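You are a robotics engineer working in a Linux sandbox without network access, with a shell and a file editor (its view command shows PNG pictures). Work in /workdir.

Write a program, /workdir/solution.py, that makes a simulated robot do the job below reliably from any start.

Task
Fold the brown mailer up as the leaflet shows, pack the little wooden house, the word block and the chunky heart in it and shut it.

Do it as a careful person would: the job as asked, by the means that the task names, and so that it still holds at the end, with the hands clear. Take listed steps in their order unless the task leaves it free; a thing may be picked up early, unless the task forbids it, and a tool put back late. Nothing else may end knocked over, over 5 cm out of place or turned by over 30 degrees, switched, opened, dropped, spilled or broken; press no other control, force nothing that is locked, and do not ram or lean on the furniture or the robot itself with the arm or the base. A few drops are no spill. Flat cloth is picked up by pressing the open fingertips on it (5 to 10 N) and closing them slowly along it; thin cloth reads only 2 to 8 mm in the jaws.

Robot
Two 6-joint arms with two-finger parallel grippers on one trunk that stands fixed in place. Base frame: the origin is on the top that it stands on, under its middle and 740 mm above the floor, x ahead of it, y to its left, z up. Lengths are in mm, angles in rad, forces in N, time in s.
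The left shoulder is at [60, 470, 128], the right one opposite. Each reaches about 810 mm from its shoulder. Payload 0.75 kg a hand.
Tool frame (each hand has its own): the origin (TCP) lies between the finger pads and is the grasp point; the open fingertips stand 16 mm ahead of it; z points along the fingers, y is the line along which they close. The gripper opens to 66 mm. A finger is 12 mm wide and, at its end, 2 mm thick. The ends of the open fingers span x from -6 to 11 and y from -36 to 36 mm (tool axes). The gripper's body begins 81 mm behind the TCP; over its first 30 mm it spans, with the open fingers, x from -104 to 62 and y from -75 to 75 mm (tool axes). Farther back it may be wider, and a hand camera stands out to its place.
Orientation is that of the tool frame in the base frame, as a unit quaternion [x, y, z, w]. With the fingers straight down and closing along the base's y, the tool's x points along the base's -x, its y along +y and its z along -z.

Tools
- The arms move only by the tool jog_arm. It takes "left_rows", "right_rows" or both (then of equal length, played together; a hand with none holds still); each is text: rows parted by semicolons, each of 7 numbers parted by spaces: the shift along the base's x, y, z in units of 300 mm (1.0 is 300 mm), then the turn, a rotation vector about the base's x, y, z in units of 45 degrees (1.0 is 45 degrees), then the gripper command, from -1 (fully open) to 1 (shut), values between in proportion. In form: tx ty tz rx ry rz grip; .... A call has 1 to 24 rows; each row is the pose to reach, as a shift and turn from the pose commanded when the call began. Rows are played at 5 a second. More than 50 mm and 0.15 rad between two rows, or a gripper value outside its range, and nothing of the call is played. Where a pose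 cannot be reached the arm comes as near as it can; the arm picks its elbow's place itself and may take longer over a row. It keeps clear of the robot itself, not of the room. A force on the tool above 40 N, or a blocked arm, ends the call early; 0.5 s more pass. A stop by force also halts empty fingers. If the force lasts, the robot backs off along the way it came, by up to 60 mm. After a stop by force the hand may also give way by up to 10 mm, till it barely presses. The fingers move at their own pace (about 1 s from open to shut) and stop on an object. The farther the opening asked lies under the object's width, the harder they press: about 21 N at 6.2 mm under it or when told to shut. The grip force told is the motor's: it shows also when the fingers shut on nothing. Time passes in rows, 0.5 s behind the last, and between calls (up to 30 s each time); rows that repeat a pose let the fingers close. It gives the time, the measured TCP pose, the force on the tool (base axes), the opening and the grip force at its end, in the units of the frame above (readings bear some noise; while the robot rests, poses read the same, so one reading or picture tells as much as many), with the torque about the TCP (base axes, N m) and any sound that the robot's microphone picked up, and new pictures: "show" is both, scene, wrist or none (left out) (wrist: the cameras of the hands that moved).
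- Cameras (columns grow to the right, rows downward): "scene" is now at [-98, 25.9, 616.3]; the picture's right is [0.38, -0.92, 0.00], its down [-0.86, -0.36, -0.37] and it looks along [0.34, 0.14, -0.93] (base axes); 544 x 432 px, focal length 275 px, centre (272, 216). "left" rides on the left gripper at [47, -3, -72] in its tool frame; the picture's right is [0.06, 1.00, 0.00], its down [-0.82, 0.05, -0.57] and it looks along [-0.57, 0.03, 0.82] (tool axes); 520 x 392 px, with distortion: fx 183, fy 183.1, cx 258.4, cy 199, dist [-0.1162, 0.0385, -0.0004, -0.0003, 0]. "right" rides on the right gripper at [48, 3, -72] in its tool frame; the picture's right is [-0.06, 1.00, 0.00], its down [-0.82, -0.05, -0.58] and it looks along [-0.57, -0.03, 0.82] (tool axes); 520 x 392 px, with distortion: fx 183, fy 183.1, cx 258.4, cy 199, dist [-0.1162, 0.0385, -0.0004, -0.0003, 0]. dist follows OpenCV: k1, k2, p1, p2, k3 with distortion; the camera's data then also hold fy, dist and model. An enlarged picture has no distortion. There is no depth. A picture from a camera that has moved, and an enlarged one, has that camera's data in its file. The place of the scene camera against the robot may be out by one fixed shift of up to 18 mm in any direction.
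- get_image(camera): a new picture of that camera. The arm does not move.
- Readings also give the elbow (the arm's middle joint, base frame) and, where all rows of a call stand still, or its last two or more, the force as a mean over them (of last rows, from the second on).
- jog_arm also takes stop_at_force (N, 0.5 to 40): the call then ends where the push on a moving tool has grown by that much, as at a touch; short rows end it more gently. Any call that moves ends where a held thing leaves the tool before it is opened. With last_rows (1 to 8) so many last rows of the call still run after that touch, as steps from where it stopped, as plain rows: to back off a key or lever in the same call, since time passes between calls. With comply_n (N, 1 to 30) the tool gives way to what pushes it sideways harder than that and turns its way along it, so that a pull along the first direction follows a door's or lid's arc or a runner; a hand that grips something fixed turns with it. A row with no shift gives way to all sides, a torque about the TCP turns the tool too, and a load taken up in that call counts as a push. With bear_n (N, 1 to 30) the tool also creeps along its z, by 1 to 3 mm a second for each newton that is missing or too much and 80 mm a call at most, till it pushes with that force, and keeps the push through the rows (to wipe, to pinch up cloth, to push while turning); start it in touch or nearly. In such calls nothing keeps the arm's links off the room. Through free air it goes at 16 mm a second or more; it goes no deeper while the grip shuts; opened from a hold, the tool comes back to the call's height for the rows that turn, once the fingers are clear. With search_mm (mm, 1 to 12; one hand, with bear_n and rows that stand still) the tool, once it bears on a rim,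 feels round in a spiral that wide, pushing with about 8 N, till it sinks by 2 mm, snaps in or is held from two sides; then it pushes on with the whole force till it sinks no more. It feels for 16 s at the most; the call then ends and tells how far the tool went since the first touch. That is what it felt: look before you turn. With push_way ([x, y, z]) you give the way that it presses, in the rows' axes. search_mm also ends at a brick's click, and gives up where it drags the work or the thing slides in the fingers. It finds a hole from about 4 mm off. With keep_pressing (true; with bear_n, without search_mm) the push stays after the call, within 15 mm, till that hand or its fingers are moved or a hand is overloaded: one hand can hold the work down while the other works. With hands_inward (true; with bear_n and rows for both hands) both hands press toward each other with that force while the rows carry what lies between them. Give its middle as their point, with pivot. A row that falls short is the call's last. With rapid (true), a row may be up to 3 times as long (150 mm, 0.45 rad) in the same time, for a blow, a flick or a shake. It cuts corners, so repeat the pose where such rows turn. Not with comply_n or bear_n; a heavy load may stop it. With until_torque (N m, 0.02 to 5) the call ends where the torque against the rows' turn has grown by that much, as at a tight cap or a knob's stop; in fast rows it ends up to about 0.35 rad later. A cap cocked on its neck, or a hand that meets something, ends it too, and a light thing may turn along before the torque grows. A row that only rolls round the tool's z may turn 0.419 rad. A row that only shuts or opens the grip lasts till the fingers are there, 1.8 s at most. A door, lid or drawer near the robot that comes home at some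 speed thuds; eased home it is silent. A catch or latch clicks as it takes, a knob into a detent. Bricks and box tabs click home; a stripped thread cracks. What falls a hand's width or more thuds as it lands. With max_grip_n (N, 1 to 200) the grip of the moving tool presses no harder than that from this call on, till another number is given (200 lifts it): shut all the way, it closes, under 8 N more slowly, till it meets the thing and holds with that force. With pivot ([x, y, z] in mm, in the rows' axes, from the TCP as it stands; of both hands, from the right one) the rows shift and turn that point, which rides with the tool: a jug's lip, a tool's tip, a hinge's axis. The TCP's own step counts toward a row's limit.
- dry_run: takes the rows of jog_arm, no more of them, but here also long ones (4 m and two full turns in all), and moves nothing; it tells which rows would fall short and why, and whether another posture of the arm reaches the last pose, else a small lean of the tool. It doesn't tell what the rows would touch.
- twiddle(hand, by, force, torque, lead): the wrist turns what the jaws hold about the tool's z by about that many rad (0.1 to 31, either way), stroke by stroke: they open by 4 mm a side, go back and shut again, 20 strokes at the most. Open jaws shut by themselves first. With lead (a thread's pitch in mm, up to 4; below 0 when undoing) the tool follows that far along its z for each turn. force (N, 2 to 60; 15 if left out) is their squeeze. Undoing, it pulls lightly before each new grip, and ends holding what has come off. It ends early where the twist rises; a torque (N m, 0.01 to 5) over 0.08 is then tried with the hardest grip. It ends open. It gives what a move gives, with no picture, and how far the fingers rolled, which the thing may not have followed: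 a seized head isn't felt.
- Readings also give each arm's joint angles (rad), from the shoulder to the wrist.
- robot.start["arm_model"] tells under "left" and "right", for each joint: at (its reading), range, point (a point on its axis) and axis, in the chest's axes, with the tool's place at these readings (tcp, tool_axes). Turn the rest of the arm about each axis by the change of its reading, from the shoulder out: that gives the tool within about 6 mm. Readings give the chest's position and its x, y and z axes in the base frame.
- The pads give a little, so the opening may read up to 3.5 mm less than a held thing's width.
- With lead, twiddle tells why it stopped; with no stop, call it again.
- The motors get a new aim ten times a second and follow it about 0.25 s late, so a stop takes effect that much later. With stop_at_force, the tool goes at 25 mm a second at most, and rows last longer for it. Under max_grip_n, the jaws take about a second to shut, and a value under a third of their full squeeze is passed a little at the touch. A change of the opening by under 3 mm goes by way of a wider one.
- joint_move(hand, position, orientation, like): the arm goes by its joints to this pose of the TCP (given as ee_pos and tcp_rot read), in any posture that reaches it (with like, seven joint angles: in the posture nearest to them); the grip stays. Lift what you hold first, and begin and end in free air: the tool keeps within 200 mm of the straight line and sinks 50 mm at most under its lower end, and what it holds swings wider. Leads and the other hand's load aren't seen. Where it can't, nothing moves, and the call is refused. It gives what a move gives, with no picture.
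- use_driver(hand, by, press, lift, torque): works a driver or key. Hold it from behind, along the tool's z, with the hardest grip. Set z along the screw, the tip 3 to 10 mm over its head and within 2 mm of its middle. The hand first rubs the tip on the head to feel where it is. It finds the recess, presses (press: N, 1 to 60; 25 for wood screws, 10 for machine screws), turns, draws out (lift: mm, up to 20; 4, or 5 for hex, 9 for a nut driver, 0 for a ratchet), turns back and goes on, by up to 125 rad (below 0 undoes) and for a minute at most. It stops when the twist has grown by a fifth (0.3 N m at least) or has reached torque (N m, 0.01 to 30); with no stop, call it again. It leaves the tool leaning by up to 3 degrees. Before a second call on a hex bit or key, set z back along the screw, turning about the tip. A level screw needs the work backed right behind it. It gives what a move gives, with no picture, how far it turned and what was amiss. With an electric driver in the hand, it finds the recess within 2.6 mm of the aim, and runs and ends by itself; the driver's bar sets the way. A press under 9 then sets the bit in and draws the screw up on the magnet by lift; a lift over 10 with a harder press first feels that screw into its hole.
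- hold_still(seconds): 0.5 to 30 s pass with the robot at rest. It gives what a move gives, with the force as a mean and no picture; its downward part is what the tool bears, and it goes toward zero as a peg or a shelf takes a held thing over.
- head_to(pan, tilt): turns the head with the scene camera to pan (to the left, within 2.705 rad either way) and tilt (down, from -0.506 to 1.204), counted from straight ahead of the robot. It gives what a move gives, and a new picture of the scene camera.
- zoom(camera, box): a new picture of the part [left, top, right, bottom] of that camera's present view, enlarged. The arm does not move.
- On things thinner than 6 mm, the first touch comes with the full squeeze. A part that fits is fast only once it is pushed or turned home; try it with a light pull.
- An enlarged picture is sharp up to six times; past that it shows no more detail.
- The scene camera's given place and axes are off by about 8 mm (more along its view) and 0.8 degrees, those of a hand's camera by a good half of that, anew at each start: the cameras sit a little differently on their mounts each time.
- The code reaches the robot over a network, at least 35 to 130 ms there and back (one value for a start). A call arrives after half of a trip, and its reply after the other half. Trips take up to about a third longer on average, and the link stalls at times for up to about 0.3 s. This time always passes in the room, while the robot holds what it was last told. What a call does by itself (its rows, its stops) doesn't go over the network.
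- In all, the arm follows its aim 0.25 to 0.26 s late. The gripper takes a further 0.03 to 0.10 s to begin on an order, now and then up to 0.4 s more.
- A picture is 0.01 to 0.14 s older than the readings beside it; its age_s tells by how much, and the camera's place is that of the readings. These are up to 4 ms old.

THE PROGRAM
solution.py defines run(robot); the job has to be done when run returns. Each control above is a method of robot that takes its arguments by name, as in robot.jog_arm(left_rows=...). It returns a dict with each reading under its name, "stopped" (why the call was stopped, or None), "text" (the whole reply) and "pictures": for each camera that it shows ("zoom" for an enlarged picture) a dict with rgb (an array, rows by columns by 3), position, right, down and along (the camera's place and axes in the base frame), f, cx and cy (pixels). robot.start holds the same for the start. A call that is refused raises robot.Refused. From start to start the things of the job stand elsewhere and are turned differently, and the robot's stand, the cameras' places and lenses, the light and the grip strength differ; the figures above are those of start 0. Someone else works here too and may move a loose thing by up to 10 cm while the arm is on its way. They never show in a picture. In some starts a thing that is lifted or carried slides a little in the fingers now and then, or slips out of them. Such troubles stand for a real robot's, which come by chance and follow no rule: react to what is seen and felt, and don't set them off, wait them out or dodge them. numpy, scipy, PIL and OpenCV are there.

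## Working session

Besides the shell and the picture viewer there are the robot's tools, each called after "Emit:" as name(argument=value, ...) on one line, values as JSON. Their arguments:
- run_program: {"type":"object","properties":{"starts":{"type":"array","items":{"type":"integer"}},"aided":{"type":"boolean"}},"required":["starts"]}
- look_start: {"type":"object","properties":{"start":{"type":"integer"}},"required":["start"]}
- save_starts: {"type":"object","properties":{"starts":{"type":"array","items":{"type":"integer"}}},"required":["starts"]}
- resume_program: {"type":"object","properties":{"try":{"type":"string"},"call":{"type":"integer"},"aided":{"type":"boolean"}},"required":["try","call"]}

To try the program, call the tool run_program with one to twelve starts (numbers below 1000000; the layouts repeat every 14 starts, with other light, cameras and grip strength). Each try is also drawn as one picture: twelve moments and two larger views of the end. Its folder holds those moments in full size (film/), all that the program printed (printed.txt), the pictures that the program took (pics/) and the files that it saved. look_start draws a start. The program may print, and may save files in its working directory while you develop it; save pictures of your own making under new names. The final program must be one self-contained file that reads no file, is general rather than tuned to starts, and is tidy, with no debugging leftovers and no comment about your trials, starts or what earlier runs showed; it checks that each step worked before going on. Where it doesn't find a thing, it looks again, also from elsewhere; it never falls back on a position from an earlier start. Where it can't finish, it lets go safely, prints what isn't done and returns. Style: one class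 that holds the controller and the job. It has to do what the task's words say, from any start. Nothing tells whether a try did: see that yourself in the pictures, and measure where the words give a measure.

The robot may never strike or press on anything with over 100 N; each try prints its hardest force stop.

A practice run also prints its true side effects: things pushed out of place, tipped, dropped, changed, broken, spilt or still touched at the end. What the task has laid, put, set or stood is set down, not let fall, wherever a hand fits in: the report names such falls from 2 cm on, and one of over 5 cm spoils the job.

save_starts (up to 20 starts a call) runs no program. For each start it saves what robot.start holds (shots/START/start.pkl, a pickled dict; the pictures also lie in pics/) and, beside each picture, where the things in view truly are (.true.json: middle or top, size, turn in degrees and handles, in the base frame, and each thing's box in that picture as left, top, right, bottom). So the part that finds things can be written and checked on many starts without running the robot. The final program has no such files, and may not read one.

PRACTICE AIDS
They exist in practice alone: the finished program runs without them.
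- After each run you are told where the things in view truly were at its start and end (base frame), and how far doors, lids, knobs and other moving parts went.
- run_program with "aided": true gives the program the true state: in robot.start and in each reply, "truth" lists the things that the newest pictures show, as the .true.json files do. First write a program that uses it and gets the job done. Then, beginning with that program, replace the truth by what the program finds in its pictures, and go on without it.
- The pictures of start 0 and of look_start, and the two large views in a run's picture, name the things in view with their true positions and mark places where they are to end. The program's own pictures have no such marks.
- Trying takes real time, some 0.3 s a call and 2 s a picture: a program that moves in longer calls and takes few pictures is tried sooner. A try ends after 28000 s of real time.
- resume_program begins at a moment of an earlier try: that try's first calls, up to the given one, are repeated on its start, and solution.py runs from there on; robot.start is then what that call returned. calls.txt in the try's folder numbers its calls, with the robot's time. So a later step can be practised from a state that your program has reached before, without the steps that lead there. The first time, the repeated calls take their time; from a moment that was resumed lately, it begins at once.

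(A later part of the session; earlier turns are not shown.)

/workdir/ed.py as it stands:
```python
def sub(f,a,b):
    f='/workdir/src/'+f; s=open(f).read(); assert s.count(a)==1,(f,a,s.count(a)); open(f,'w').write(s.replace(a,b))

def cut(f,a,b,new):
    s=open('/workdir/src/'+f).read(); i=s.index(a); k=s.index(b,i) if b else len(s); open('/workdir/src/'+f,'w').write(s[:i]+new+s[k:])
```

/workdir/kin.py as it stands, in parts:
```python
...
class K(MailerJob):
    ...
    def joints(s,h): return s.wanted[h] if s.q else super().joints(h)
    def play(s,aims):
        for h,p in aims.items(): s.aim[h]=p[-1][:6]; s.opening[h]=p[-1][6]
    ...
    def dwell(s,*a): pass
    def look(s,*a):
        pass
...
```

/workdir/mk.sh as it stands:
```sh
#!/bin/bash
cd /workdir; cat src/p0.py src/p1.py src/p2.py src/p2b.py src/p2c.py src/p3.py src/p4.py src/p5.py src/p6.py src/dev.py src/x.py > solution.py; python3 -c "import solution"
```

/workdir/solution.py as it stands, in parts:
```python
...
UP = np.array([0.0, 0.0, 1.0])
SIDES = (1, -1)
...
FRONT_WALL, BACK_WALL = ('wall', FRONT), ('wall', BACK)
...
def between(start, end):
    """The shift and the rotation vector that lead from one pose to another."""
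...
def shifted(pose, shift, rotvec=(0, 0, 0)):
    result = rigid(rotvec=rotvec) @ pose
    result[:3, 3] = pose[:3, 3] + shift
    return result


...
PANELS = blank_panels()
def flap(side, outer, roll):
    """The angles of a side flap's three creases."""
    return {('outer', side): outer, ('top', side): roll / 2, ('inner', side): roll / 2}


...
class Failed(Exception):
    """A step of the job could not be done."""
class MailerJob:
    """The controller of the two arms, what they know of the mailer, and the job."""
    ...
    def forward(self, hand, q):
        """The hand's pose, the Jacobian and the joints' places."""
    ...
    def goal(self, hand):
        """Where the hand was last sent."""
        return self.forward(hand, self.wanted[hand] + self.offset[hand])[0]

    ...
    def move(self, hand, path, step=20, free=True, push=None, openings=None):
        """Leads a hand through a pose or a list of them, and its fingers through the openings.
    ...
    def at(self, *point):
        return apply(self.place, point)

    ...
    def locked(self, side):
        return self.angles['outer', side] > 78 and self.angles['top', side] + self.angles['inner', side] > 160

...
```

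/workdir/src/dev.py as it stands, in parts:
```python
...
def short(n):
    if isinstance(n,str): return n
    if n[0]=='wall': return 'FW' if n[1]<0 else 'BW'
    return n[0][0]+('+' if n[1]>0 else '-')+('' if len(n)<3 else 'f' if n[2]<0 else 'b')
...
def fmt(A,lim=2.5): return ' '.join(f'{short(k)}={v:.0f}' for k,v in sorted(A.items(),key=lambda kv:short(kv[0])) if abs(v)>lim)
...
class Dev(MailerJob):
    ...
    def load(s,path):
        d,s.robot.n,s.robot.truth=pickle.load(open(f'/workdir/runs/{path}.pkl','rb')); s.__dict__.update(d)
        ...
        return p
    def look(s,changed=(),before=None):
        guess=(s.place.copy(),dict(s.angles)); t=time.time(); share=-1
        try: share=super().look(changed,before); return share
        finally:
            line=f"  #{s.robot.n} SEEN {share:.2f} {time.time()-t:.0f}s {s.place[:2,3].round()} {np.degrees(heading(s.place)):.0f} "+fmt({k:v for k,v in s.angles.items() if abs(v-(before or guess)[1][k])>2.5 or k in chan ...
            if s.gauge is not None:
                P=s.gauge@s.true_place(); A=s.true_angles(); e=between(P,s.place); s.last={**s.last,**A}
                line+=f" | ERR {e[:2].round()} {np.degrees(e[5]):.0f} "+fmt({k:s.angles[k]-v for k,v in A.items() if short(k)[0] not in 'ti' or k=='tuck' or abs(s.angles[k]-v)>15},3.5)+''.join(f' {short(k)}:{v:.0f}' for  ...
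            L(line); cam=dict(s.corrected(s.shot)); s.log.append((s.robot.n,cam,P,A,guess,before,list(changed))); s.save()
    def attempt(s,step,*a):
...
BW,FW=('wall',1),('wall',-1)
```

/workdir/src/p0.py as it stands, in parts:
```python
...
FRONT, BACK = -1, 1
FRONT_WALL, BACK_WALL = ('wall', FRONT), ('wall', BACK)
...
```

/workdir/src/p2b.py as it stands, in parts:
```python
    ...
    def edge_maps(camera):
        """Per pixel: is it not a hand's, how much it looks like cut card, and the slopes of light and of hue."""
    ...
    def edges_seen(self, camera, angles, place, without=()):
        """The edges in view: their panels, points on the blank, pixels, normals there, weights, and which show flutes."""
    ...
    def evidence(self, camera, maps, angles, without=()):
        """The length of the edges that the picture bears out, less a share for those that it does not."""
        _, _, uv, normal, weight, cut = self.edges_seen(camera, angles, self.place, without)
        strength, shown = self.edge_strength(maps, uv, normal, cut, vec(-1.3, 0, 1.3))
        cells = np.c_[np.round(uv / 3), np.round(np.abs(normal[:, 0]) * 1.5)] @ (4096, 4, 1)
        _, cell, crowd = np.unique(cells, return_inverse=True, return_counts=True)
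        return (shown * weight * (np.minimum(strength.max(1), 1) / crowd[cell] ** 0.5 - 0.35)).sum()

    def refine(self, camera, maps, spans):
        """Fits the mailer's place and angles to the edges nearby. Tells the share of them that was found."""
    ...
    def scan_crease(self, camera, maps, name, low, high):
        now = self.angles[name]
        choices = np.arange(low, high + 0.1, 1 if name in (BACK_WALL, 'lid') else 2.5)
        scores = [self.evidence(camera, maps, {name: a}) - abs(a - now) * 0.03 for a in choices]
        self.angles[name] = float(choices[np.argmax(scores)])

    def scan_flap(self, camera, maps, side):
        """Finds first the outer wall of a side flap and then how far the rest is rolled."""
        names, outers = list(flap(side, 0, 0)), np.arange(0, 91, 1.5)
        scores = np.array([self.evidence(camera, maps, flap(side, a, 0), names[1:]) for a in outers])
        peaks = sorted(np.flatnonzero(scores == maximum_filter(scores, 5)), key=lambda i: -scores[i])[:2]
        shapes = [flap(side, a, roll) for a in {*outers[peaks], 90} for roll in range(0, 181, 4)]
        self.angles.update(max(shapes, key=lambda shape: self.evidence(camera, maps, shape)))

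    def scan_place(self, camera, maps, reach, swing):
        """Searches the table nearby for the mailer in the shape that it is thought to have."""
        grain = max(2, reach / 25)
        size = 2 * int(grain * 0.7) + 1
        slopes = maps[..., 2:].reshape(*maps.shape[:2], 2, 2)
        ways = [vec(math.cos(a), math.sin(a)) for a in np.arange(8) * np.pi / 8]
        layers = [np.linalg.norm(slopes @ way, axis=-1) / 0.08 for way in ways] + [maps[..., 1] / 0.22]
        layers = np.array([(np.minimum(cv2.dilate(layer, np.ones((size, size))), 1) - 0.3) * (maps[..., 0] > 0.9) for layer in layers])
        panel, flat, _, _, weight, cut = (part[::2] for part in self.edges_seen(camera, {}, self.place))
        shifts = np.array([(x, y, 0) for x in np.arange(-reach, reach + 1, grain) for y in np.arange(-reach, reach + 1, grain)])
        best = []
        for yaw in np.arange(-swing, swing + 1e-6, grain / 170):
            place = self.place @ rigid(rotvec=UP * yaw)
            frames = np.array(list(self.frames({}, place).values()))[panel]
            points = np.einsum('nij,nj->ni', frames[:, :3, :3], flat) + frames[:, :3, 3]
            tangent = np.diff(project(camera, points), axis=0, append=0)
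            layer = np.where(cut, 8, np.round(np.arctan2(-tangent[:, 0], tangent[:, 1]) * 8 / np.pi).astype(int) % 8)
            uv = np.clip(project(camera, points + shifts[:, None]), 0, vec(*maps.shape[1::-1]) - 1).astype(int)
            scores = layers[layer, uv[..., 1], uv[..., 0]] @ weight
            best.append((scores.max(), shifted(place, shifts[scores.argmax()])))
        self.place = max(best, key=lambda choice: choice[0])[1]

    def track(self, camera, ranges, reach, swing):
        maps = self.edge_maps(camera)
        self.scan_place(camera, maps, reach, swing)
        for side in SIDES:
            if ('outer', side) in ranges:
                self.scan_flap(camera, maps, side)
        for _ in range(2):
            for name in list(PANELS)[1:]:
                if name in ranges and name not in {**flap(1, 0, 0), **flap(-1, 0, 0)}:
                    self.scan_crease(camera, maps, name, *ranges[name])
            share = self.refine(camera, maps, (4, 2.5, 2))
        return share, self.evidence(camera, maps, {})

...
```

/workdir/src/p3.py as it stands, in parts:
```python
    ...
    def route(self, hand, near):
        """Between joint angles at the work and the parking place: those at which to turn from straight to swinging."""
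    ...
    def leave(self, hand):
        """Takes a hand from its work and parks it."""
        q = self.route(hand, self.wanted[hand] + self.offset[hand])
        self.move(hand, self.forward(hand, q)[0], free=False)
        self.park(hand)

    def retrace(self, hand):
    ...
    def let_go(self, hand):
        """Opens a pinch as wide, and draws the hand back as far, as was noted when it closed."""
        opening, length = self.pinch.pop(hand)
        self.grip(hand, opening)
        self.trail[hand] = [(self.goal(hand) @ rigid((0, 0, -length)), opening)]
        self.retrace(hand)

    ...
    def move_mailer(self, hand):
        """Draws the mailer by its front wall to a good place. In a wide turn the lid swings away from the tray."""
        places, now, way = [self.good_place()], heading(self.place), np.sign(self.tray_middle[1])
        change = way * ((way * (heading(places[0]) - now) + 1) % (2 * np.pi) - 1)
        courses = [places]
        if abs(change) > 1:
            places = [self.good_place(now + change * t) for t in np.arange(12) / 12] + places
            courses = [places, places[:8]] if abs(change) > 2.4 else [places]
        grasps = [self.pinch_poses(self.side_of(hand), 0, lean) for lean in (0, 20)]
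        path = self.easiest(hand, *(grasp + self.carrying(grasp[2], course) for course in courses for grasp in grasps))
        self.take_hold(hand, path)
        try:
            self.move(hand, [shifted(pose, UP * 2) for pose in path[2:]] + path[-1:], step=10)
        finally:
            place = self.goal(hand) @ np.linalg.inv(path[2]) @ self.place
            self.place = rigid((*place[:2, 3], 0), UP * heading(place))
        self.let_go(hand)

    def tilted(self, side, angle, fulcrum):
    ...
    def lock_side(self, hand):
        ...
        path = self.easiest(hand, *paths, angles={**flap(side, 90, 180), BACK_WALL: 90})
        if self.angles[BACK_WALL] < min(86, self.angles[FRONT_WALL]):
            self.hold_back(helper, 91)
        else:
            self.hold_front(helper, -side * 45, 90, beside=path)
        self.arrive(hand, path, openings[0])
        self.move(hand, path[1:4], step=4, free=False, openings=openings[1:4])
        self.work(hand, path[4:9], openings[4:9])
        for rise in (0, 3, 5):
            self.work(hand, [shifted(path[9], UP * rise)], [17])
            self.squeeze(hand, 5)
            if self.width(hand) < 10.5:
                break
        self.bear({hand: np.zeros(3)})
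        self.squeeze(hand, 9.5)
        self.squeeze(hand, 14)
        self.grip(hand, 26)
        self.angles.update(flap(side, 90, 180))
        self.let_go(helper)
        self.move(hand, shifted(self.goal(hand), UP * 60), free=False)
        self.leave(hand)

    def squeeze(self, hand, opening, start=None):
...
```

```bash
cd /workdir; cat > e_.py <<'E'
from ed import sub,cut
sub('p3.py',"""        q = self.route(hand, self.wanted[hand] + self.offset[hand])
        self.move(hand, self.forward(hand, q)[0], free=False)
""","""        q = self.route(hand, self.wanted[hand] + self.offset[hand])
        self.trail[hand] = []
        self.move(hand, self.forward(hand, q)[0], free=False)
""")
sub('p3.py',"""        for rise in (0, 3, 5):
""","""        self.pinch[hand] = (26, 60)
        for rise in (0, 3, 5):
""")
sub('p3.py',"""        self.move(hand, shifted(self.goal(hand), UP * 60), free=False)
        self.leave(hand)
""","""        self.let_go(hand)
""")
cut('p2b.py',"    def track(",None,'''    def track(self, camera, ranges, reach, swing, unsure):
        """Finds the mailer's place by the panels that are known, and then the angles of the creases."""
        maps = self.edge_maps(camera)
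        self.scan_place(camera, maps, reach, swing, unsure)
        for side in SIDES:
            if ('outer', side) in ranges:
                self.scan_flap(camera, maps, side)
        for _ in range(2):
            for name in list(PANELS)[1:]:
                if name in ranges and name not in {**flap(1, 0, 0), **flap(-1, 0, 0)}:
                    self.scan_crease(camera, maps, name, *ranges[name])
            share = self.refine(camera, maps, (4, 2.5, 2))
        return share, self.evidence(camera, maps, {})

    def look(self, changed=None, before=None):
        """Follows the mailer in a new picture, and searches for it if it is not where it was.

        The creases that have changed may have any angle up to the one given, and so may the ears
        that are not yet covered. A step may also have left the mailer as it was before.
        """
        guesses = [(self.place, self.angles), before or (self.place, self.angles)]
        fixed = {name for side in SIDES if self.locked(side) for name in flap(side, 0, 0)}
        free = {name: (-8, highest) for name, highest in (changed or {}).items()}
        unsure = set(free)
        for name, panel in PANELS.items():
            if panel['parent'] in unsure:
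                unsure.add(name)
            if name[0] == 'ear' and self.angles[panel['parent']] > 30 and self.angles['outer', name[1]] < 35:
                free[name] = (-80, 115)
        camera = self.corrected(self.scene_shot(self.at(0, 25, 50), 195))
        best = (0, -np.inf, *guesses[0])
        for guess, play, reach, swing, without in ((0, 8, 12, 0.07, ()), (1, 25, 35, 0.3, ()), (0, 25, 60, 0.4, unsure),
                                                   (0, 25, 140, 0.8, ()), (1, 25, 140, 0.8, ()), (1, 25, 140, 0.8, unsure)):
            self.place, self.angles = guesses[guess][0], dict(guesses[guess][1])
            ranges = {name: (max(-5, angle - play), angle + play) for name, angle in self.angles.items()
                      if angle > 10 and name not in fixed and (play > 10 or name in (BACK_WALL, 'lid'))}
            if reach > 100:
                camera = self.corrected(self.scene_shot(self.at(0, 25, 50), 310))
                self.scan_place(camera, self.edge_maps(camera), reach, swing, without)
                camera, reach, swing = self.corrected(self.scene_shot(self.at(0, 25, 50), 195)), 12, 0.07
            found = self.track(camera, {**ranges, **free}, reach, swing, without)
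            best = max(best, (*found, self.place, self.angles), key=lambda choice: choice[1])
            if best[0] > (0.8 if play < 10 else 0.7):
                break
        share, _, self.place, self.angles = best
        if share < 0.5:
            raise Failed('the mailer could not be made out')
        return share
''')
sub('p2b.py',"def scan_place(self, camera, maps, reach, swing):","def scan_place(self, camera, maps, reach, swing, without):")
sub('p2b.py',"self.edges_seen(camera, {}, self.place))\n        shifts","self.edges_seen(camera, {}, self.place, without))\n        shifts")
sub('dev.py',"def look(s,changed=(),before=None):","def look(s,changed={},before=None):")
sub('dev.py',"guess,before,list(changed))","guess,before,changed)")
E
python3 e_.py && ./mk.sh; cat > trk.py <<'E'
"""trk.py RUN_START[:n,n]... : offline tracker test on logged looks"""
import pickle,sys,time
from solution import *
class R:
    start=pickle.load(open('/workdir/shots/2/start.pkl','rb'))
class T(MailerJob):
    def scene_shot(s,*a): return s.cam
    def corrected(s,c): return c
for arg in sys.argv[1:]:
    run,_,ns=arg.partition(':'); ns=[int(n) for n in ns.split(',') if n]
    for n,cam,P,A,guess,before,changed in pickle.load(open(f'runs/{run}/log.pkl','rb')):
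        if ns and n not in ns: continue
        j=T(R); j.cam=cam; j.place,j.angles=guess[0],dict(guess[1]); t=time.time()
        if isinstance(changed,list): changed={k:(28 if k==FW and guess[1][k]==15 else 125 if k=='tuck' else 112) for k in changed if k[0]!='ear'}
        try: sh=j.look(changed,before)
        except Failed: sh=-1
        e=between(P,j.place)
        bad=fmt({k:j.angles[k]-v for k,v in A.items() if short(k)[0] not in 'ti' or k=='tuck'},6)
        if bad or sh<0.75 or np.abs(e[:2]).max()>2 or ns: print(run,n,f'{sh:.2f} {time.time()-t:.0f}s',e[:2].round(),round(np.degrees(e[5])),bad,'|',fmt({k:v for k,v in A.items() if abs(j.angles[k]-v)>6 and (short(k)[0] not in 'ti' or k=='tuck')},-1),flush=True)
E
(python3 trk.py 058_start0:75 058_start5:170 058_start7:99,167,196,235,262,292,335,418,443 058_start9:123 058_start11:126,138,190 > k1.txt &  python3 trk.py 058_start3:256,292,318,351,425,453,481,927 058_start7:847,858 > k2.txt; wait); cat k1.txt k2.txt
```

```text
058_start0 75 0.95 1s [-0. -0.] 0  | 
058_start5 170 0.92 1s [0. 0.] 0  | 
058_start7 99 0.93 1s [ 0. -0.] 0  | 
058_start7 167 0.93 3s [-0. -0.] 0 e+f=18 | e+f=-51
058_start7 196 0.96 2s [-0. -0.] 0  | 
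058_start7 235 0.79 9s [ 0. -0.] 0 e+f=7 | e+f=-36
058_start7 262 0.81 4s [-0. -0.] 0  | 
058_start7 292 0.81 16s [-0. -1.] 0 e+b=7 | e+b=9
058_start7 335 0.90 4s [ 1. -0.] 0  | 
058_start7 418 0.92 3s [-0. -0.] 0  | 
058_start7 443 0.91 3s [ 1. -0.] 0  | 
058_start9 123 0.90 2s [0. 0.] 0  | 
058_start11 126 0.92 2s [ 0. -0.] 0  | 
058_start11 138 0.78 4s [ 0. -0.] 0  | 
058_start11 190 0.91 9s [ 0. -0.] 0  | 
058_start3 256 0.98 3s [ 0. -0.] 0  | 
058_start3 292 0.93 4s [ 0. -0.] -1  | 
058_start3 318 0.92 3s [0. 0.] -1  | 
058_start3 351 0.94 4s [ 1. -1.] 0  | 
058_start3 425 0.93 3s [ 1. -1.] 0  | 
058_start3 453 0.93 3s [ 1. -0.] 0  | 
058_start3 481 0.94 4s [ 0. -0.] -1  | 
058_start3 927 0.81 13s [ 0. -0.] 0 e+f=167 lid=-19 tuck=7 | e+f=-70 lid=19 tuck=57
058_start7 847 0.74 7s [ 1. -1.] 0 e+f=149 e-b=10 w-=-6 | e+f=-69 e-b=90 w-=93
058_start7 858 0.79 6s [ 1. -1.] 0 e+b=13 e+f=167 e-b=17 w+=-21 | e+b=90 e+f=-69 e-b=90 w+=89
```

```bash
cd /workdir; cat > t3.py <<'E'
import pickle,sys
from solution import *
class R: start=pickle.load(open('/workdir/shots/2/start.pkl','rb'))
run,N=sys.argv[1],int(sys.argv[2])
n,cam,P,A,guess,before,changed=[e for e in pickle.load(open(f'runs/{run}/log.pkl','rb')) if e[0]==N][0]
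j=MailerJob(R); j.place=P; j.angles={**guess[1],**A}; print(fmt(A)); print(fmt(guess[1]))
maps=j.edge_maps(cam)
for w in ((),('tuck',)): print([ (a,round(j.evidence(cam,maps,{'lid':a},w))) for a in range(-6,40,3)])
im=cv2.resize(cam['rgb'][...,::-1],None,fx=2,fy=2,interpolation=cv2.INTER_CUBIC).copy()
for p in j.edges_seen(cam,{},j.place)[2]: cv2.circle(im,(int(p[0]*2),int(p[1]*2)),1,(0,0,255),-1)
cv2.imwrite('v/a.png',im[100:760,150:950])
E
python3 t3.py 058_start3 927
```

```text
e+b=90 e+f=-70 i+=85 lid=19 o+=90 t+=94 t-=95 tuck=57 w+=90 w-=88
BW=89 FW=88 e+b=85 e+f=88 e-b=88 e-f=98 i+=90 i-=87 o+=89 o-=89 t+=89 t-=92 tuck=61 w+=89 w-=87
[(-6, 108), (-3, 109), (0, 110), (3, 110), (6, 114), (9, 116), (12, 122), (15, 128), (18, 132), (21, 179), (24, 153), (27, 137), (30, 131), (33, 116), (36, 114), (39, 122)]
[(-6, 118), (-3, 120), (0, 121), (3, 123), (6, 125), (9, 128), (12, 132), (15, 135), (18, 138), (21, 141), (24, 144), (27, 141), (30, 139), (33, 135), (36, 134), (39, 132)]
```

View /workdir/v/a.png

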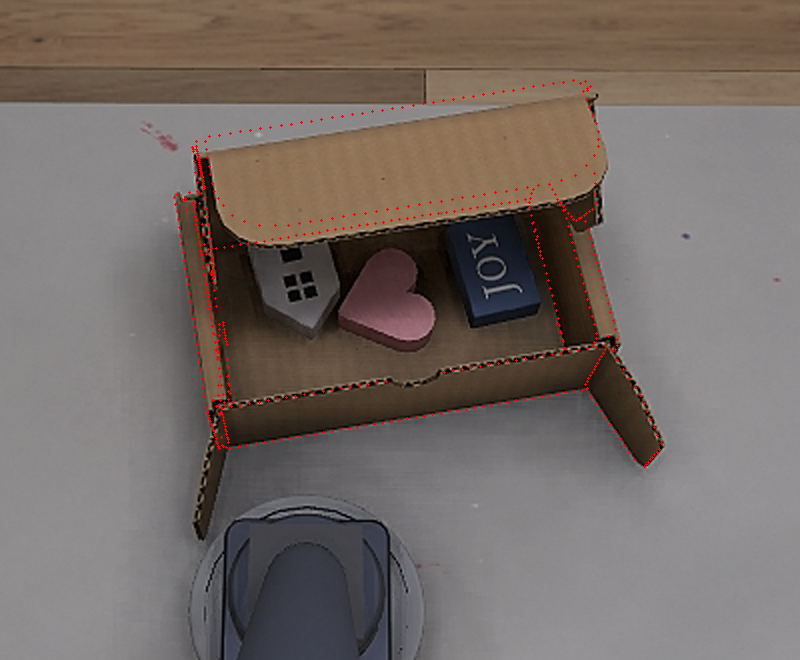

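```bash
cd /workdir; cat > e_.py <<'E'
from ed import sub,cut
sub('p2b.py',"""        fixed = {name for side in SIDES if self.locked(side) for name in flap(side, 0, 0)}
        free = {name: (-8, highest) for name, highest in (changed or {}).items()}
        unsure = set(free)
""","""        fixed = {name for side in SIDES if self.locked(side) for name in (*flap(side, 0, 0), ('ear', side, FRONT), ('ear', side, BACK))}
        free = {name: (-8, highest) for name, highest in (changed or {}).items()}
        unsure = set(free)
        if all(map(self.locked, SIDES)):
            free.update({FRONT_WALL: (80, 93), BACK_WALL: (80, 94)})
""")
E
python3 e_.py && ./mk.sh; python3 trk.py 058_start3:927 058_start7:847,858; sed -i 's/def play(s,aims):/def check_stop(s,h): pass\n    def play(s,aims):\n        s.reply={**s.reply,"stopped":None}/; s/def look(s,\*a):/def force(s,h): return np.zeros(3)\n    def look(s,*a):/' kin.py; (python3 kin.py 0 1 2 3 4 5 6 > k1.txt 2>&1 & python3 kin.py 7 8 9 11 12 13 > k2.txt 2>&1; wait); cat k1.txt k2.txt
```

```text
058_start3 927 0.87 9s [ 0. -0.] 0 e+f=158 | e+f=-70
058_start7 847 0.75 5s [ 1. -1.] 0 e+f=149 e-b=10 | e+f=-69 e-b=90
058_start7 858 0.83 4s [ 1. -1.] 0 e+f=149 e-b=9 w+=-22 | e+f=-69 e-b=90 w+=89
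0 : ->(215,-20,-169) ->(215,-20,-90) [fold_back_ear:l l 0.6/3] [fold_back_ear:r r 0.7/2]
1 : ->(215,-20,-90) [fold_back_ear:l l 0.6/3] [fold_back_ear:r r 0.7/2] [pack:c l 0.9/23]
2 : ->(214,-33,-91) [fold_back_ear:l l 0.6/3] [fold_back_ear:r r 0.8/2]
3 : ->(220,-29,-93) [fold_back_ear:l l 0.6/3] [fold_back_ear:r r 0.8/2]
4 : ->(214,-40,-88) [fold_back_ear:l l 0.6/3] [fold_back_ear:r r 0.8/2]
5 : ->(215,-20,-178) ->(215,-20,-90) [fold_back_ear:l l 0.6/3] [fold_back_ear:r r 0.7/2]
6 : ->(215,-20,-90) [fold_back_ear:l l 0.6/3] [fold_back_ear:r r 0.7/2]
7 : ->(215,-20,-171) ->(200,-30,-91) [fold_back_ear:l l 0.6/3] [fold_back_ear:r r 0.8/2]
8 : ->(215,-20,-175) ->(215,-63,-91) [fold_back_ear:l l 0.5/3] [fold_back_ear:r r 0.9/2] ->(215,-20,-90)
9 : ->(211,-84,-93) [fold_back_ear:l l 0.5/3] [fold_back_ear:r r 0.9/2] ->(215,-20,-90)
11 : ->(215,-20,-178) ->(223,-75,-94) [fold_back_ear:l l 0.5/3] [fold_back_ear:r r 0.9/2] ->(215,-20,-90) [pack:c l 0.9/-8]
12 : ->(205,-64,-90) [fold_back_ear:l l 0.5/3] [fold_back_ear:r r 0.9/2] ->(205,-20,-90)
13 : ->(209,-60,-107) [fold_back_ear:r r 0.9/2] [raise_side:l r 1.1/17] ->(215,-20,-90)
```

Emit:
run_program(starts=[14,15,16,17,18,19,21,22,23,25,26,27], aided=true)

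```text
start 14: the program ran to its end; ended at 1674 s after 864 calls; force stops 0; side effects: none; picture: runs/059_start14/film.png
truly, at the start (base frame, mm): brown mailer middle [147.0, -43.0, 2.0], turned 81.0 degrees; little wooden house middle [105.0, 301.0, 13.0], turned 0.0 degrees; brown mailer inside top [143.0, -43.0, 3.0], turned 81.0 degrees; word block middle [185.0, 310.0, 13.0], turned -89.0 degrees; chunky heart middle [25.0, 293.0, 13.0], turned -76.0 degrees; order tray middle [105.0, 301.0, 8.0], turned -84.0 degrees; brown mailer right inner wall middle [176.0, 137.0, 2.0], turned to 0.0 degrees (shut 90.0, open 0.0); brown mailer left front ear middle [208.0, -165.0, 2.0], turned to -0.0 degrees (shut 90.0, open 0.0); brown mailer left inner wall middle [118.0, -224.0, 2.0], turned to 0.0 degrees (shut 90.0, open 0.0); brown mailer right wall top middle [171.0, 106.0, 2.0], turned to 0.0 degrees (shut 90.0, open 0.0); brown mailer left wall top middle [123.0, -193.0, 2.0], turned to 0.0 degrees (shut 90.0, open 0.0)
truly, at the end (base frame, mm): brown mailer middle [217.0, -14.0, 2.0], turned -87.0 degrees; little wooden house middle [228.0, 34.0, 11.0], turned -93.0 degrees; brown mailer inside top [221.0, -13.0, 3.0], turned -87.0 degrees; word block middle [234.0, -60.0, 11.0], turned -179.0 degrees; chunky heart middle [207.0, -6.0, 11.0], turned -174.0 degrees; order tray middle [105.0, 301.0, 8.0], turned -84.0 degrees; brown mailer right wall top middle [221.0, -101.0, 58.0], turned to 93.8 degrees (shut 90.0, open 0.0); brown mailer right outer wall middle [221.0, -104.0, 30.0], turned to 89.5 degrees (shut 90.0, open 0.0); brown mailer right back ear middle [250.0, -100.0, 28.0], turned to 89.5 degrees (shut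 90.0, open 0.0); brown mailer right inner wall middle [221.0, -97.0, 30.0], turned to 85.4 degrees (shut 90.0, open 0.0); brown mailer right lid wing middle [221.0, -92.0, 35.0], turned to 91.8 degrees (shut 90.0, open 0.0); brown mailer left wall top middle [213.0, 74.0, 58.0], turned to 94.9 degrees (shut 90.0, open 0.0); brown mailer left back ear middle [242.0, 75.0, 28.0], turned to 89.5 degrees (shut 90.0, open 0.0); brown mailer left outer wall middle [213.0, 77.0, 30.0], turned to 89.5 degrees (shut 90.0, open 0.0); brown mailer left inner wall middle [213.0, 70.0, 30.0], turned to 84.4 degrees (shut 90.0, open 0.0); brown mailer left lid wing middle [214.0, 66.0, 36.0], turned to 88.9 degrees (shut 90.0, open 0.0)
truly, parts that move: brown mailer right inner wall turns from 90 (shut) to 0 (open) degrees: 0 at the start, 0 to 108.6 on the way, 85.4 at the end; brown mailer left front ear turns from 90 (shut) to 0 (open) degrees: -0 at the start, -32.1 to 140.9 on the way, 89.4 at the end; brown mailer left inner wall turns from 90 (shut) to 0 (open) degrees: 0 at the start, 0 to 105.3 on the way, 84.4 at the end; brown mailer right wall top turns from 90 (shut) to 0 (open) degrees: 0 at the start, 0 to 98.8 on the way, 93.8 at the end; brown mailer left wall top turns from 90 (shut) to 0 (open) degrees: 0 at the start, -0.1 to 99.1 on the way, 94.9 at the end; brown mailer right outer wall turns from 90 (shut) to 0 (open) degrees: -0 at the start, -0 to 90.5 on the way, 89.5 at the end; brown mailer right front ear turns from 90 (shut) to 0 (open) degrees: -0 at the start, -32.1 to 139.1 on the way, 89.4 at the end; brown mailer right back ear turns from 90 (shut) to 0 (open) degrees: 0 at the start, -38.2 to 142.2 on the way, 89.5 at the end
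The mailer is folded, packed and shut.

start 15: the program ran to its end; ended at 1556 s after 797 calls; force stops 0; side effects: none; picture: runs/059_start15/film.png
truly, at the start (base frame, mm): brown mailer middle [250.0, -113.0, 2.0], turned 86.0 degrees; little wooden house middle [217.0, 333.0, 13.0], turned -3.0 degrees; brown mailer inside top [246.0, -112.0, 3.0], turned 86.0 degrees; word block middle [297.0, 337.0, 13.0], turned -92.0 degrees; chunky heart middle [136.0, 329.0, 13.0], turned -79.0 degrees; brown mailer left inner wall middle [237.0, -295.0, 2.0], turned to 0.0 degrees (shut 90.0, open 0.0); brown mailer left front ear middle [321.0, -228.0, 2.0], turned to -0.0 degrees (shut 90.0, open 0.0); brown mailer left wall top middle [239.0, -264.0, 2.0], turned to 0.0 degrees (shut 90.0, open 0.0); order tray middle [217.0, 333.0, 8.0], turned -87.0 degrees; brown mailer left outer wall middle [241.0, -232.0, 2.0], turned to -0.0 degrees (shut 90.0, open 0.0); brown mailer left back ear middle [162.0, -217.0, 2.0], turned to 0.0 degrees (shut 90.0, open 0.0); brown mailer front wall middle [330.0, -118.0, 2.0], turned to 0.0 degrees (shut 90.0, open 0.0)
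truly, at the end (base frame, mm): brown mailer middle [216.0, -17.0, 2.0], turned -89.0 degrees; little wooden house middle [229.0, 28.0, 11.0], turned -93.0 degrees; brown mailer inside top [220.0, -17.0, 3.0], turned -89.0 degrees; word block middle [233.0, -69.0, 11.0], turned -179.0 degrees; chunky heart middle [206.0, -12.0, 11.0], turned -176.0 degrees; order tray middle [217.0, 333.0, 8.0], turned -87.0 degrees; brown mailer right wall top middle [217.0, -105.0, 58.0], turned to 94.2 degrees (shut 90.0, open 0.0); brown mailer right outer wall middle [217.0, -108.0, 30.0], turned to 89.5 degrees (shut 90.0, open 0.0); brown mailer right back ear middle [246.0, -104.0, 28.0], turned to 89.5 degrees (shut 90.0, open 0.0); brown mailer right inner wall middle [217.0, -101.0, 30.0], turned to 85.1 degrees (shut 90.0, open 0.0); brown mailer right lid wing middle [218.0, -97.0, 35.0], turned to 88.9 degrees (shut 90.0, open 0.0); brown mailer left wall top middle [214.0, 70.0, 58.0], turned to 94.8 degrees (shut 90.0, open 0.0); brown mailer left outer wall middle [214.0, 74.0, 30.0], turned to 89.5 degrees (shut 90.0, open 0.0); brown mailer left inner wall middle [214.0, 66.0, 30.0], turned to 84.5 degrees (shut 90.0, open 0.0); brown mailer left lid wing middle [215.0, 63.0, 36.0], turned to 88.9 degrees (shut 90.0, open 0.0); brown mailer lid middle [216.0, -17.0, 56.0], turned to 91.2 degrees (shut 90.0, open 0.0)
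truly, parts that move: brown mailer left inner wall turns from 90 (shut) to 0 (open) degrees: 0 at the start, 0 to 108.5 on the way, 84.5 at the end; brown mailer left front ear turns from 90 (shut) to 0 (open) degrees: -0 at the start, -32 to 142.9 on the way, 89.4 at the end; brown mailer left wall top turns from 90 (shut) to 0 (open) degrees: 0 at the start, -0.1 to 99.2 on the way, 94.8 at the end; brown mailer left outer wall turns from 90 (shut) to 0 (open) degrees: -0 at the start, -0.2 to 90.5 on the way, 89.5 at the end; brown mailer left back ear turns from 90 (shut) to 0 (open) degrees: 0 at the start, -29 to 143.6 on the way, 89.5 at the end; brown mailer front wall turns from 90 (shut) to 0 (open) degrees: 0 at the start, 0 to 147.8 on the way, 89.1 at the end; brown mailer right inner wall turns from 90 (shut) to 0 (open) degrees: 0 at the start, -0.1 to 99.7 on the way, 85.1 at the end; brown mailer right wall top turns from 90 (shut) to 0 (open) degrees: 0 at the start, -0.1 to 99.1 on the way, 94.2 at the end
scoop_front broke off: the left hand cannot reach its work
The mailer is folded, packed and shut.

start 16: the program ran to its end; ended at 1504 s after 791 calls; force stops 0; side effects: none; picture: runs/059_start16/film.png
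truly, at the start (base frame, mm): brown mailer middle [222.0, -42.0, 2.0], turned 91.0 degrees; little wooden house middle [217.0, 343.0, 13.0], turned -102.0 degrees; brown mailer inside top [218.0, -42.0, 3.0], turned 91.0 degrees; word block middle [209.0, 264.0, 13.0], turned 169.0 degrees; chunky heart middle [225.0, 424.0, 13.0], turned -178.0 degrees; order tray middle [217.0, 343.0, 8.0], turned 174.0 degrees; brown mailer right inner wall middle [220.0, 141.0, 2.0], turned to 0.0 degrees (shut 90.0, open 0.0); brown mailer left inner wall middle [225.0, -224.0, 2.0], turned to 0.0 degrees (shut 90.0, open 0.0); brown mailer right wall top middle [220.0, 110.0, 2.0], turned to 0.0 degrees (shut 90.0, open 0.0); brown mailer left wall top middle [224.0, -193.0, 2.0], turned to 0.0 degrees (shut 90.0, open 0.0); brown mailer left front ear middle [303.0, -151.0, 2.0], turned to -0.0 degrees (shut 90.0, open 0.0); brown mailer right front ear middle [300.0, 70.0, 2.0], turned to -0.0 degrees (shut 90.0, open 0.0); brown mailer right outer wall middle [221.0, 78.0, 2.0], turned to -0.0 degrees (shut 90.0, open 0.0); brown mailer left outer wall middle [224.0, -161.0, 2.0], turned to -0.0 degrees (shut 90.0, open 0.0); brown mailer right back ear middle [141.0, 68.0, 2.0], turned to 0.0 degrees (shut 90.0, open 0.0)
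truly, at the end (base frame, mm): brown mailer middle [214.0, -15.0, 2.0], turned -90.0 degrees; little wooden house middle [230.0, 29.0, 11.0], turned 96.0 degrees; brown mailer inside top [218.0, -15.0, 3.0], turned -90.0 degrees; word block middle [232.0, -60.0, 11.0], turned -2.0 degrees; chunky heart middle [210.0, -13.0, 11.0], turned -4.0 degrees; order tray middle [217.0, 343.0, 8.0], turned 174.0 degrees; brown mailer right wall top middle [215.0, -102.0, 58.0], turned to 94.0 degrees (shut 90.0, open 0.0); brown mailer right outer wall middle [215.0, -106.0, 30.0], turned to 89.5 degrees (shut 90.0, open 0.0); brown mailer right back ear middle [244.0, -102.0, 28.0], turned to 89.5 degrees (shut 90.0, open 0.0); brown mailer right inner wall middle [215.0, -99.0, 30.0], turned to 85.3 degrees (shut 90.0, open 0.0); brown mailer right lid wing middle [216.0, -94.0, 35.0], turned to 91.6 degrees (shut 90.0, open 0.0); brown mailer right front ear middle [185.0, -102.0, 29.0], turned to 89.4 degrees (shut 90.0, open 0.0); brown mailer left wall top middle [214.0, 73.0, 58.0], turned to 94.9 degrees (shut 90.0, open 0.0); brown mailer left outer wall middle [214.0, 76.0, 30.0], turned to 89.5 degrees (shut 90.0, open 0.0); brown mailer left inner wall middle [214.0, 69.0, 30.0], turned to 84.4 degrees (shut 90.0, open 0.0); brown mailer left lid wing middle [215.0, 65.0, 36.0], turned to 89.6 degrees (shut 90.0, open 0.0)
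truly, parts that move: brown mailer right inner wall turns from 90 (shut) to 0 (open) degrees: 0 at the start, -0.1 to 106.9 on the way, 85.3 at the end; brown mailer left inner wall turns from 90 (shut) to 0 (open) degrees: 0 at the start, 0 to 108.6 on the way, 84.4 at the end; brown mailer right wall top turns from 90 (shut) to 0 (open) degrees: 0 at the start, 0 to 99.1 on the way, 94 at the end; brown mailer left wall top turns from 90 (shut) to 0 (open) degrees: 0 at the start, -0.1 to 98.5 on the way, 94.9 at the end; brown mailer left front ear turns from 90 (shut) to 0 (open) degrees: -0 at the start, -24.3 to 141.3 on the way, 89.4 at the end; brown mailer right front ear turns from 90 (shut) to 0 (open) degrees: -0 at the start, -24.3 to 146.6 on the way, 89.4 at the end; brown mailer right outer wall turns from 90 (shut) to 0 (open) degrees: -0 at the start, -0.2 to 90.5 on the way, 89.5 at the end; brown mailer left outer wall turns from 90 (shut) to 0 (open) degrees: -0 at the start, -0.1 to 90.5 on the way, 89.5 at the end
raise_side broke off: a pose was out of reach
raise_side broke off: a pose was out of reach
The mailer is folded, packed and shut.

start 17: the program ran to its end; ended at 1291 s after 602 calls; force stops 1, the hardest at 45 N; side effects: mailer flap is still touched; order house does not stay where it was left; picture: runs/059_start17/film.png
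truly, at the start (base frame, mm): brown mailer middle [168.0, -125.0, 2.0], turned 101.0 degrees; little wooden house middle [112.0, 300.0, 13.0], turned 159.0 degrees; brown mailer inside top [164.0, -125.0, 3.0], turned 101.0 degrees; word block middle [35.0, 320.0, 13.0], turned 70.0 degrees; chunky heart middle [190.0, 280.0, 13.0], turned 83.0 degrees; brown mailer left inner wall middle [202.0, -304.0, 2.0], turned to 0.0 degrees (shut 90.0, open 0.0); order tray middle [112.0, 300.0, 8.0], turned 75.0 degrees; brown mailer left wall top middle [196.0, -273.0, 2.0], turned to 0.0 degrees (shut 90.0, open 0.0); brown mailer left front ear middle [266.0, -218.0, 2.0], turned to -0.0 degrees (shut 90.0, open 0.0); brown mailer left outer wall middle [190.0, -242.0, 2.0], turned to -0.0 degrees (shut 90.0, open 0.0); brown mailer left back ear middle [110.0, -248.0, 2.0], turned to 0.0 degrees (shut 90.0, open 0.0); brown mailer right inner wall middle [134.0, 55.0, 2.0], turned to 0.0 degrees (shut 90.0, open 0.0); brown mailer front wall middle [247.0, -110.0, 2.0], turned to 0.0 degrees (shut 90.0, open 0.0); brown mailer right front ear middle [225.0, -1.0, 2.0], turned to -0.0 degrees (shut 90.0, open 0.0)
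truly, at the end (base frame, mm): brown mailer middle [292.0, 419.0, 140.0], turned -22.0 degrees; little wooden house middle [254.0, 457.0, 150.0], turned 161.0 degrees; word block middle [346.0, 415.0, 151.0], turned 68.0 degrees; chunky heart middle [280.0, 420.0, 149.0], turned -107.0 degrees; brown mailer front wall middle [271.0, 370.0, 167.0], turned to 90.5 degrees (shut 90.0, open 0.0); brown mailer left wall top middle [209.0, 451.0, 196.0], turned to 94.2 degrees (shut 90.0, open 0.0); brown mailer right wall top middle [372.0, 384.0, 198.0], turned to 93.6 degrees (shut 90.0, open 0.0); brown mailer right front ear middle [361.0, 358.0, 167.0], turned to 89.5 degrees (shut 90.0, open 0.0); brown mailer left inner wall middle [213.0, 450.0, 168.0], turned to 85.1 degrees (shut 90.0, open 0.0); brown mailer lid middle [310.0, 467.0, 250.0], turned to -0.9 degrees (shut 90.0, open 0.0); brown mailer right inner wall middle [369.0, 387.0, 170.0], turned to 85.7 degrees (shut 90.0, open 0.0); brown mailer back wall middle [311.0, 467.0, 171.0], turned to 89.0 degrees (shut 90.0, open 0.0); brown mailer left outer wall middle [207.0, 453.0, 168.0], turned to 89.5 degrees (shut 90.0, open 0.0); brown mailer right outer wall middle [375.0, 384.0, 170.0], turned to 89.5 degrees (shut 90.0, open 0.0); brown mailer right back ear middle [384.0, 413.0, 170.0], turned to 89.4 degrees (shut 90.0, open 0.0); brown mailer left lid wing middle [217.0, 505.0, 249.0], turned to 1.2 degrees (shut 90.0, open 0.0)
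truly, parts that move: brown mailer left inner wall turns from 90 (shut) to 0 (open) degrees: 0 at the start, 0 to 109.3 on the way, 85.1 at the end; brown mailer left wall top turns from 90 (shut) to 0 (open) degrees: 0 at the start, 0 to 98.4 on the way, 94.2 at the end; brown mailer left front ear turns from 90 (shut) to 0 (open) degrees: -0 at the start, -27.8 to 143.1 on the way, 89.5 at the end; brown mailer left outer wall turns from 90 (shut) to 0 (open) degrees: -0 at the start, -0.2 to 90.5 on the way, 89.5 at the end; brown mailer left back ear turns from 90 (shut) to 0 (open) degrees: 0 at the start, -40.7 to 140.9 on the way, 89.4 at the end; brown mailer right inner wall turns from 90 (shut) to 0 (open) degrees: 0 at the start, 0 to 100.5 on the way, 85.7 at the end; brown mailer front wall turns from 90 (shut) to 0 (open) degrees: 0 at the start, 0 to 146.3 on the way, 90.5 at the end; brown mailer right front ear turns from 90 (shut) to 0 (open) degrees: -0 at the start, -27.8 to 142.3 on the way, 89.5 at the end
move_mailer broke off: stopped in row 4 (right hand): the force on the tool passed its limit at 45 N (the readings are from after the stop); the commanded pose is now the measured one
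Stopped, as the mailer could not be made out. Not done: shut the lid.

start 18: the program ran to its end; ended at 1534 s after 773 calls; force stops 1, the hardest at 40 N; side effects: none; picture: runs/059_start18/film.png
truly, at the start (base frame, mm): brown mailer middle [210.0, -47.0, 2.0], turned 83.0 degrees; little wooden house middle [73.0, 295.0, 13.0], turned -14.0 degrees; brown mailer inside top [206.0, -47.0, 3.0], turned 83.0 degrees; word block middle [153.0, 283.0, 13.0], turned -103.0 degrees; chunky heart middle [-7.0, 306.0, 13.0], turned -90.0 degrees; brown mailer left inner wall middle [189.0, -228.0, 2.0], turned to 0.0 degrees (shut 90.0, open 0.0); brown mailer left front ear middle [276.0, -166.0, 2.0], turned to -0.0 degrees (shut 90.0, open 0.0); brown mailer left wall top middle [192.0, -197.0, 2.0], turned to 0.0 degrees (shut 90.0, open 0.0); order tray middle [73.0, 295.0, 8.0], turned -98.0 degrees; brown mailer right inner wall middle [232.0, 134.0, 2.0], turned to 0.0 degrees (shut 90.0, open 0.0); brown mailer left outer wall middle [196.0, -166.0, 2.0], turned to -0.0 degrees (shut 90.0, open 0.0); brown mailer right wall top middle [228.0, 103.0, 2.0], turned to 0.0 degrees (shut 90.0, open 0.0)
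truly, at the end (base frame, mm): brown mailer middle [192.0, -157.0, 2.0], turned -170.0 degrees; little wooden house middle [252.0, -138.0, 11.0], turned -168.0 degrees; brown mailer inside top [193.0, -161.0, 3.0], turned -170.0 degrees; word block middle [141.0, -183.0, 11.0], turned 78.0 degrees; chunky heart middle [185.0, -135.0, 11.0], turned 130.0 degrees; brown mailer lid middle [196.0, -178.0, 99.0], turned to 37.2 degrees (shut 90.0, open 0.0); brown mailer left lid wing middle [294.0, -160.0, 100.0], turned to -1.3 degrees (shut 90.0, open 0.0); brown mailer back wall middle [201.0, -209.0, 30.0], turned to 90.3 degrees (shut 90.0, open 0.0); brown mailer tuck flap middle [186.0, -127.0, 152.0], turned to 21.2 degrees (shut 90.0, open 0.0); brown mailer right lid wing middle [97.0, -196.0, 100.0], turned to -1.3 degrees (shut 90.0, open 0.0); brown mailer left wall top middle [278.0, -142.0, 58.0], turned to 93.1 degrees (shut 90.0, open 0.0); brown mailer left inner wall middle [275.0, -142.0, 30.0], turned to 86.1 degrees (shut 90.0, open 0.0); brown mailer left outer wall middle [282.0, -141.0, 30.0], turned to 89.5 degrees (shut 90.0, open 0.0); order tray middle [74.0, 295.0, 8.0], turned -98.0 degrees; brown mailer right wall top middle [106.0, -173.0, 58.0], turned to 93.5 degrees (shut 90.0, open 0.0); brown mailer right inner wall middle [109.0, -172.0, 30.0], turned to 85.8 degrees (shut 90.0, open 0.0)
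truly, parts that move: brown mailer left inner wall turns from 90 (shut) to 0 (open) degrees: 0 at the start, 0 to 108.9 on the way, 86.1 at the end; brown mailer left front ear turns from 90 (shut) to 0 (open) degrees: -0 at the start, -38.4 to 138.9 on the way, 89.4 at the end; brown mailer left wall top turns from 90 (shut) to 0 (open) degrees: 0 at the start, -0.1 to 99.5 on the way, 93.1 at the end; brown mailer right inner wall turns from 90 (shut) to 0 (open) degrees: 0 at the start, -0.1 to 108.1 on the way, 85.8 at the end; brown mailer left outer wall turns from 90 (shut) to 0 (open) degrees: -0 at the start, -0.1 to 90.6 on the way, 89.5 at the end; brown mailer right wall top turns from 90 (shut) to 0 (open) degrees: 0 at the start, 0 to 99.3 on the way, 93.5 at the end; brown mailer right outer wall turns from 90 (shut) to 0 (open) degrees: -0 at the start, -0 to 90.5 on the way, 89.5 at the end; brown mailer right front ear turns from 90 (shut) to 0 (open) degrees: -0 at the start, -38.4 to 144.1 on the way, 89.4 at the end
pack broke off: there is no room for the word block
pack broke off: stopped in row 1 (left hand): the force on the tool passed its limit at 40 N (the readings are from after the stop); the commanded pose is now the measured one
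pack broke off: the chunky heart does not sit between the fingers
pack broke off: the little wooden house does not sit between the fingers
pack broke off: the right hand cannot reach its work
pack broke off: the chunky heart does not sit between the fingers
Stopped, as the mailer could not be made out. Not done: pack the things, shut the lid.

start 19: the program ran to its end; ended at 1128 s after 565 calls; force stops 0; side effects: none; picture: runs/059_start19/film.png
truly, at the start (base frame, mm): brown mailer middle [194.0, -11.0, 2.0], turned 60.0 degrees; little wooden house middle [215.0, 310.0, 13.0], turned 179.0 degrees; brown mailer inside top [190.0, -9.0, 3.0], turned 60.0 degrees; word block middle [135.0, 303.0, 13.0], turned 90.0 degrees; chunky heart middle [296.0, 317.0, 13.0], turned 103.0 degrees; order tray middle [215.0, 310.0, 8.0], turned 95.0 degrees; brown mailer right inner wall middle [286.0, 146.0, 2.0], turned to 0.0 degrees (shut 90.0, open 0.0); brown mailer right wall top middle [270.0, 119.0, 2.0], turned to 0.0 degrees (shut 90.0, open 0.0); brown mailer right back ear middle [181.0, 124.0, 2.0], turned to 0.0 degrees (shut 90.0, open 0.0); brown mailer right outer wall middle [254.0, 92.0, 2.0], turned to -0.0 degrees (shut 90.0, open 0.0); brown mailer right lid wing middle [105.0, 156.0, 2.0], turned to 0.0 degrees (shut 90.0, open 0.0); brown mailer right front ear middle [318.0, 44.0, 2.0], turned to -0.0 degrees (shut 90.0, open 0.0); brown mailer left front ear middle [207.0, -147.0, 2.0], turned to -0.0 degrees (shut 90.0, open 0.0)
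truly, at the end (base frame, mm): brown mailer middle [131.0, -121.0, 2.0], turned -32.0 degrees; little wooden house middle [224.0, 29.0, 8.0], turned -89.0 degrees; brown mailer inside top [133.0, -118.0, 3.0], turned -32.0 degrees; word block middle [135.0, 303.0, 13.0], turned 90.0 degrees; chunky heart middle [121.0, -124.0, 11.0], turned 48.0 degrees; order tray middle [215.0, 310.0, 8.0], turned 95.0 degrees; brown mailer right wall top middle [206.0, -167.0, 58.0], turned to 93.9 degrees (shut 90.0, open 0.0); brown mailer right lid wing middle [247.0, -125.0, 110.0], turned to 0.2 degrees (shut 90.0, open 0.0); brown mailer right front ear middle [190.0, -192.0, 28.0], turned to 89.5 degrees (shut 90.0, open 0.0); brown mailer right outer wall middle [209.0, -169.0, 30.0], turned to 89.5 degrees (shut 90.0, open 0.0); brown mailer right inner wall middle [203.0, -165.0, 30.0], turned to 85.4 degrees (shut 90.0, open 0.0); brown mailer right back ear middle [222.0, -141.0, 30.0], turned to 89.4 degrees (shut 90.0, open 0.0); brown mailer tuck flap middle [163.0, -70.0, 185.0], turned to 0.0 degrees (shut 90.0, open 0.0); brown mailer front wall middle [104.0, -166.0, 30.0], turned to 90.6 degrees (shut 90.0, open 0.0); brown mailer lid middle [161.0, -72.0, 109.0], turned to 1.4 degrees (shut 90.0, open 0.0); brown mailer back wall middle [160.0, -75.0, 30.0], turned to 86.7 degrees (shut 90.0, open 0.0)
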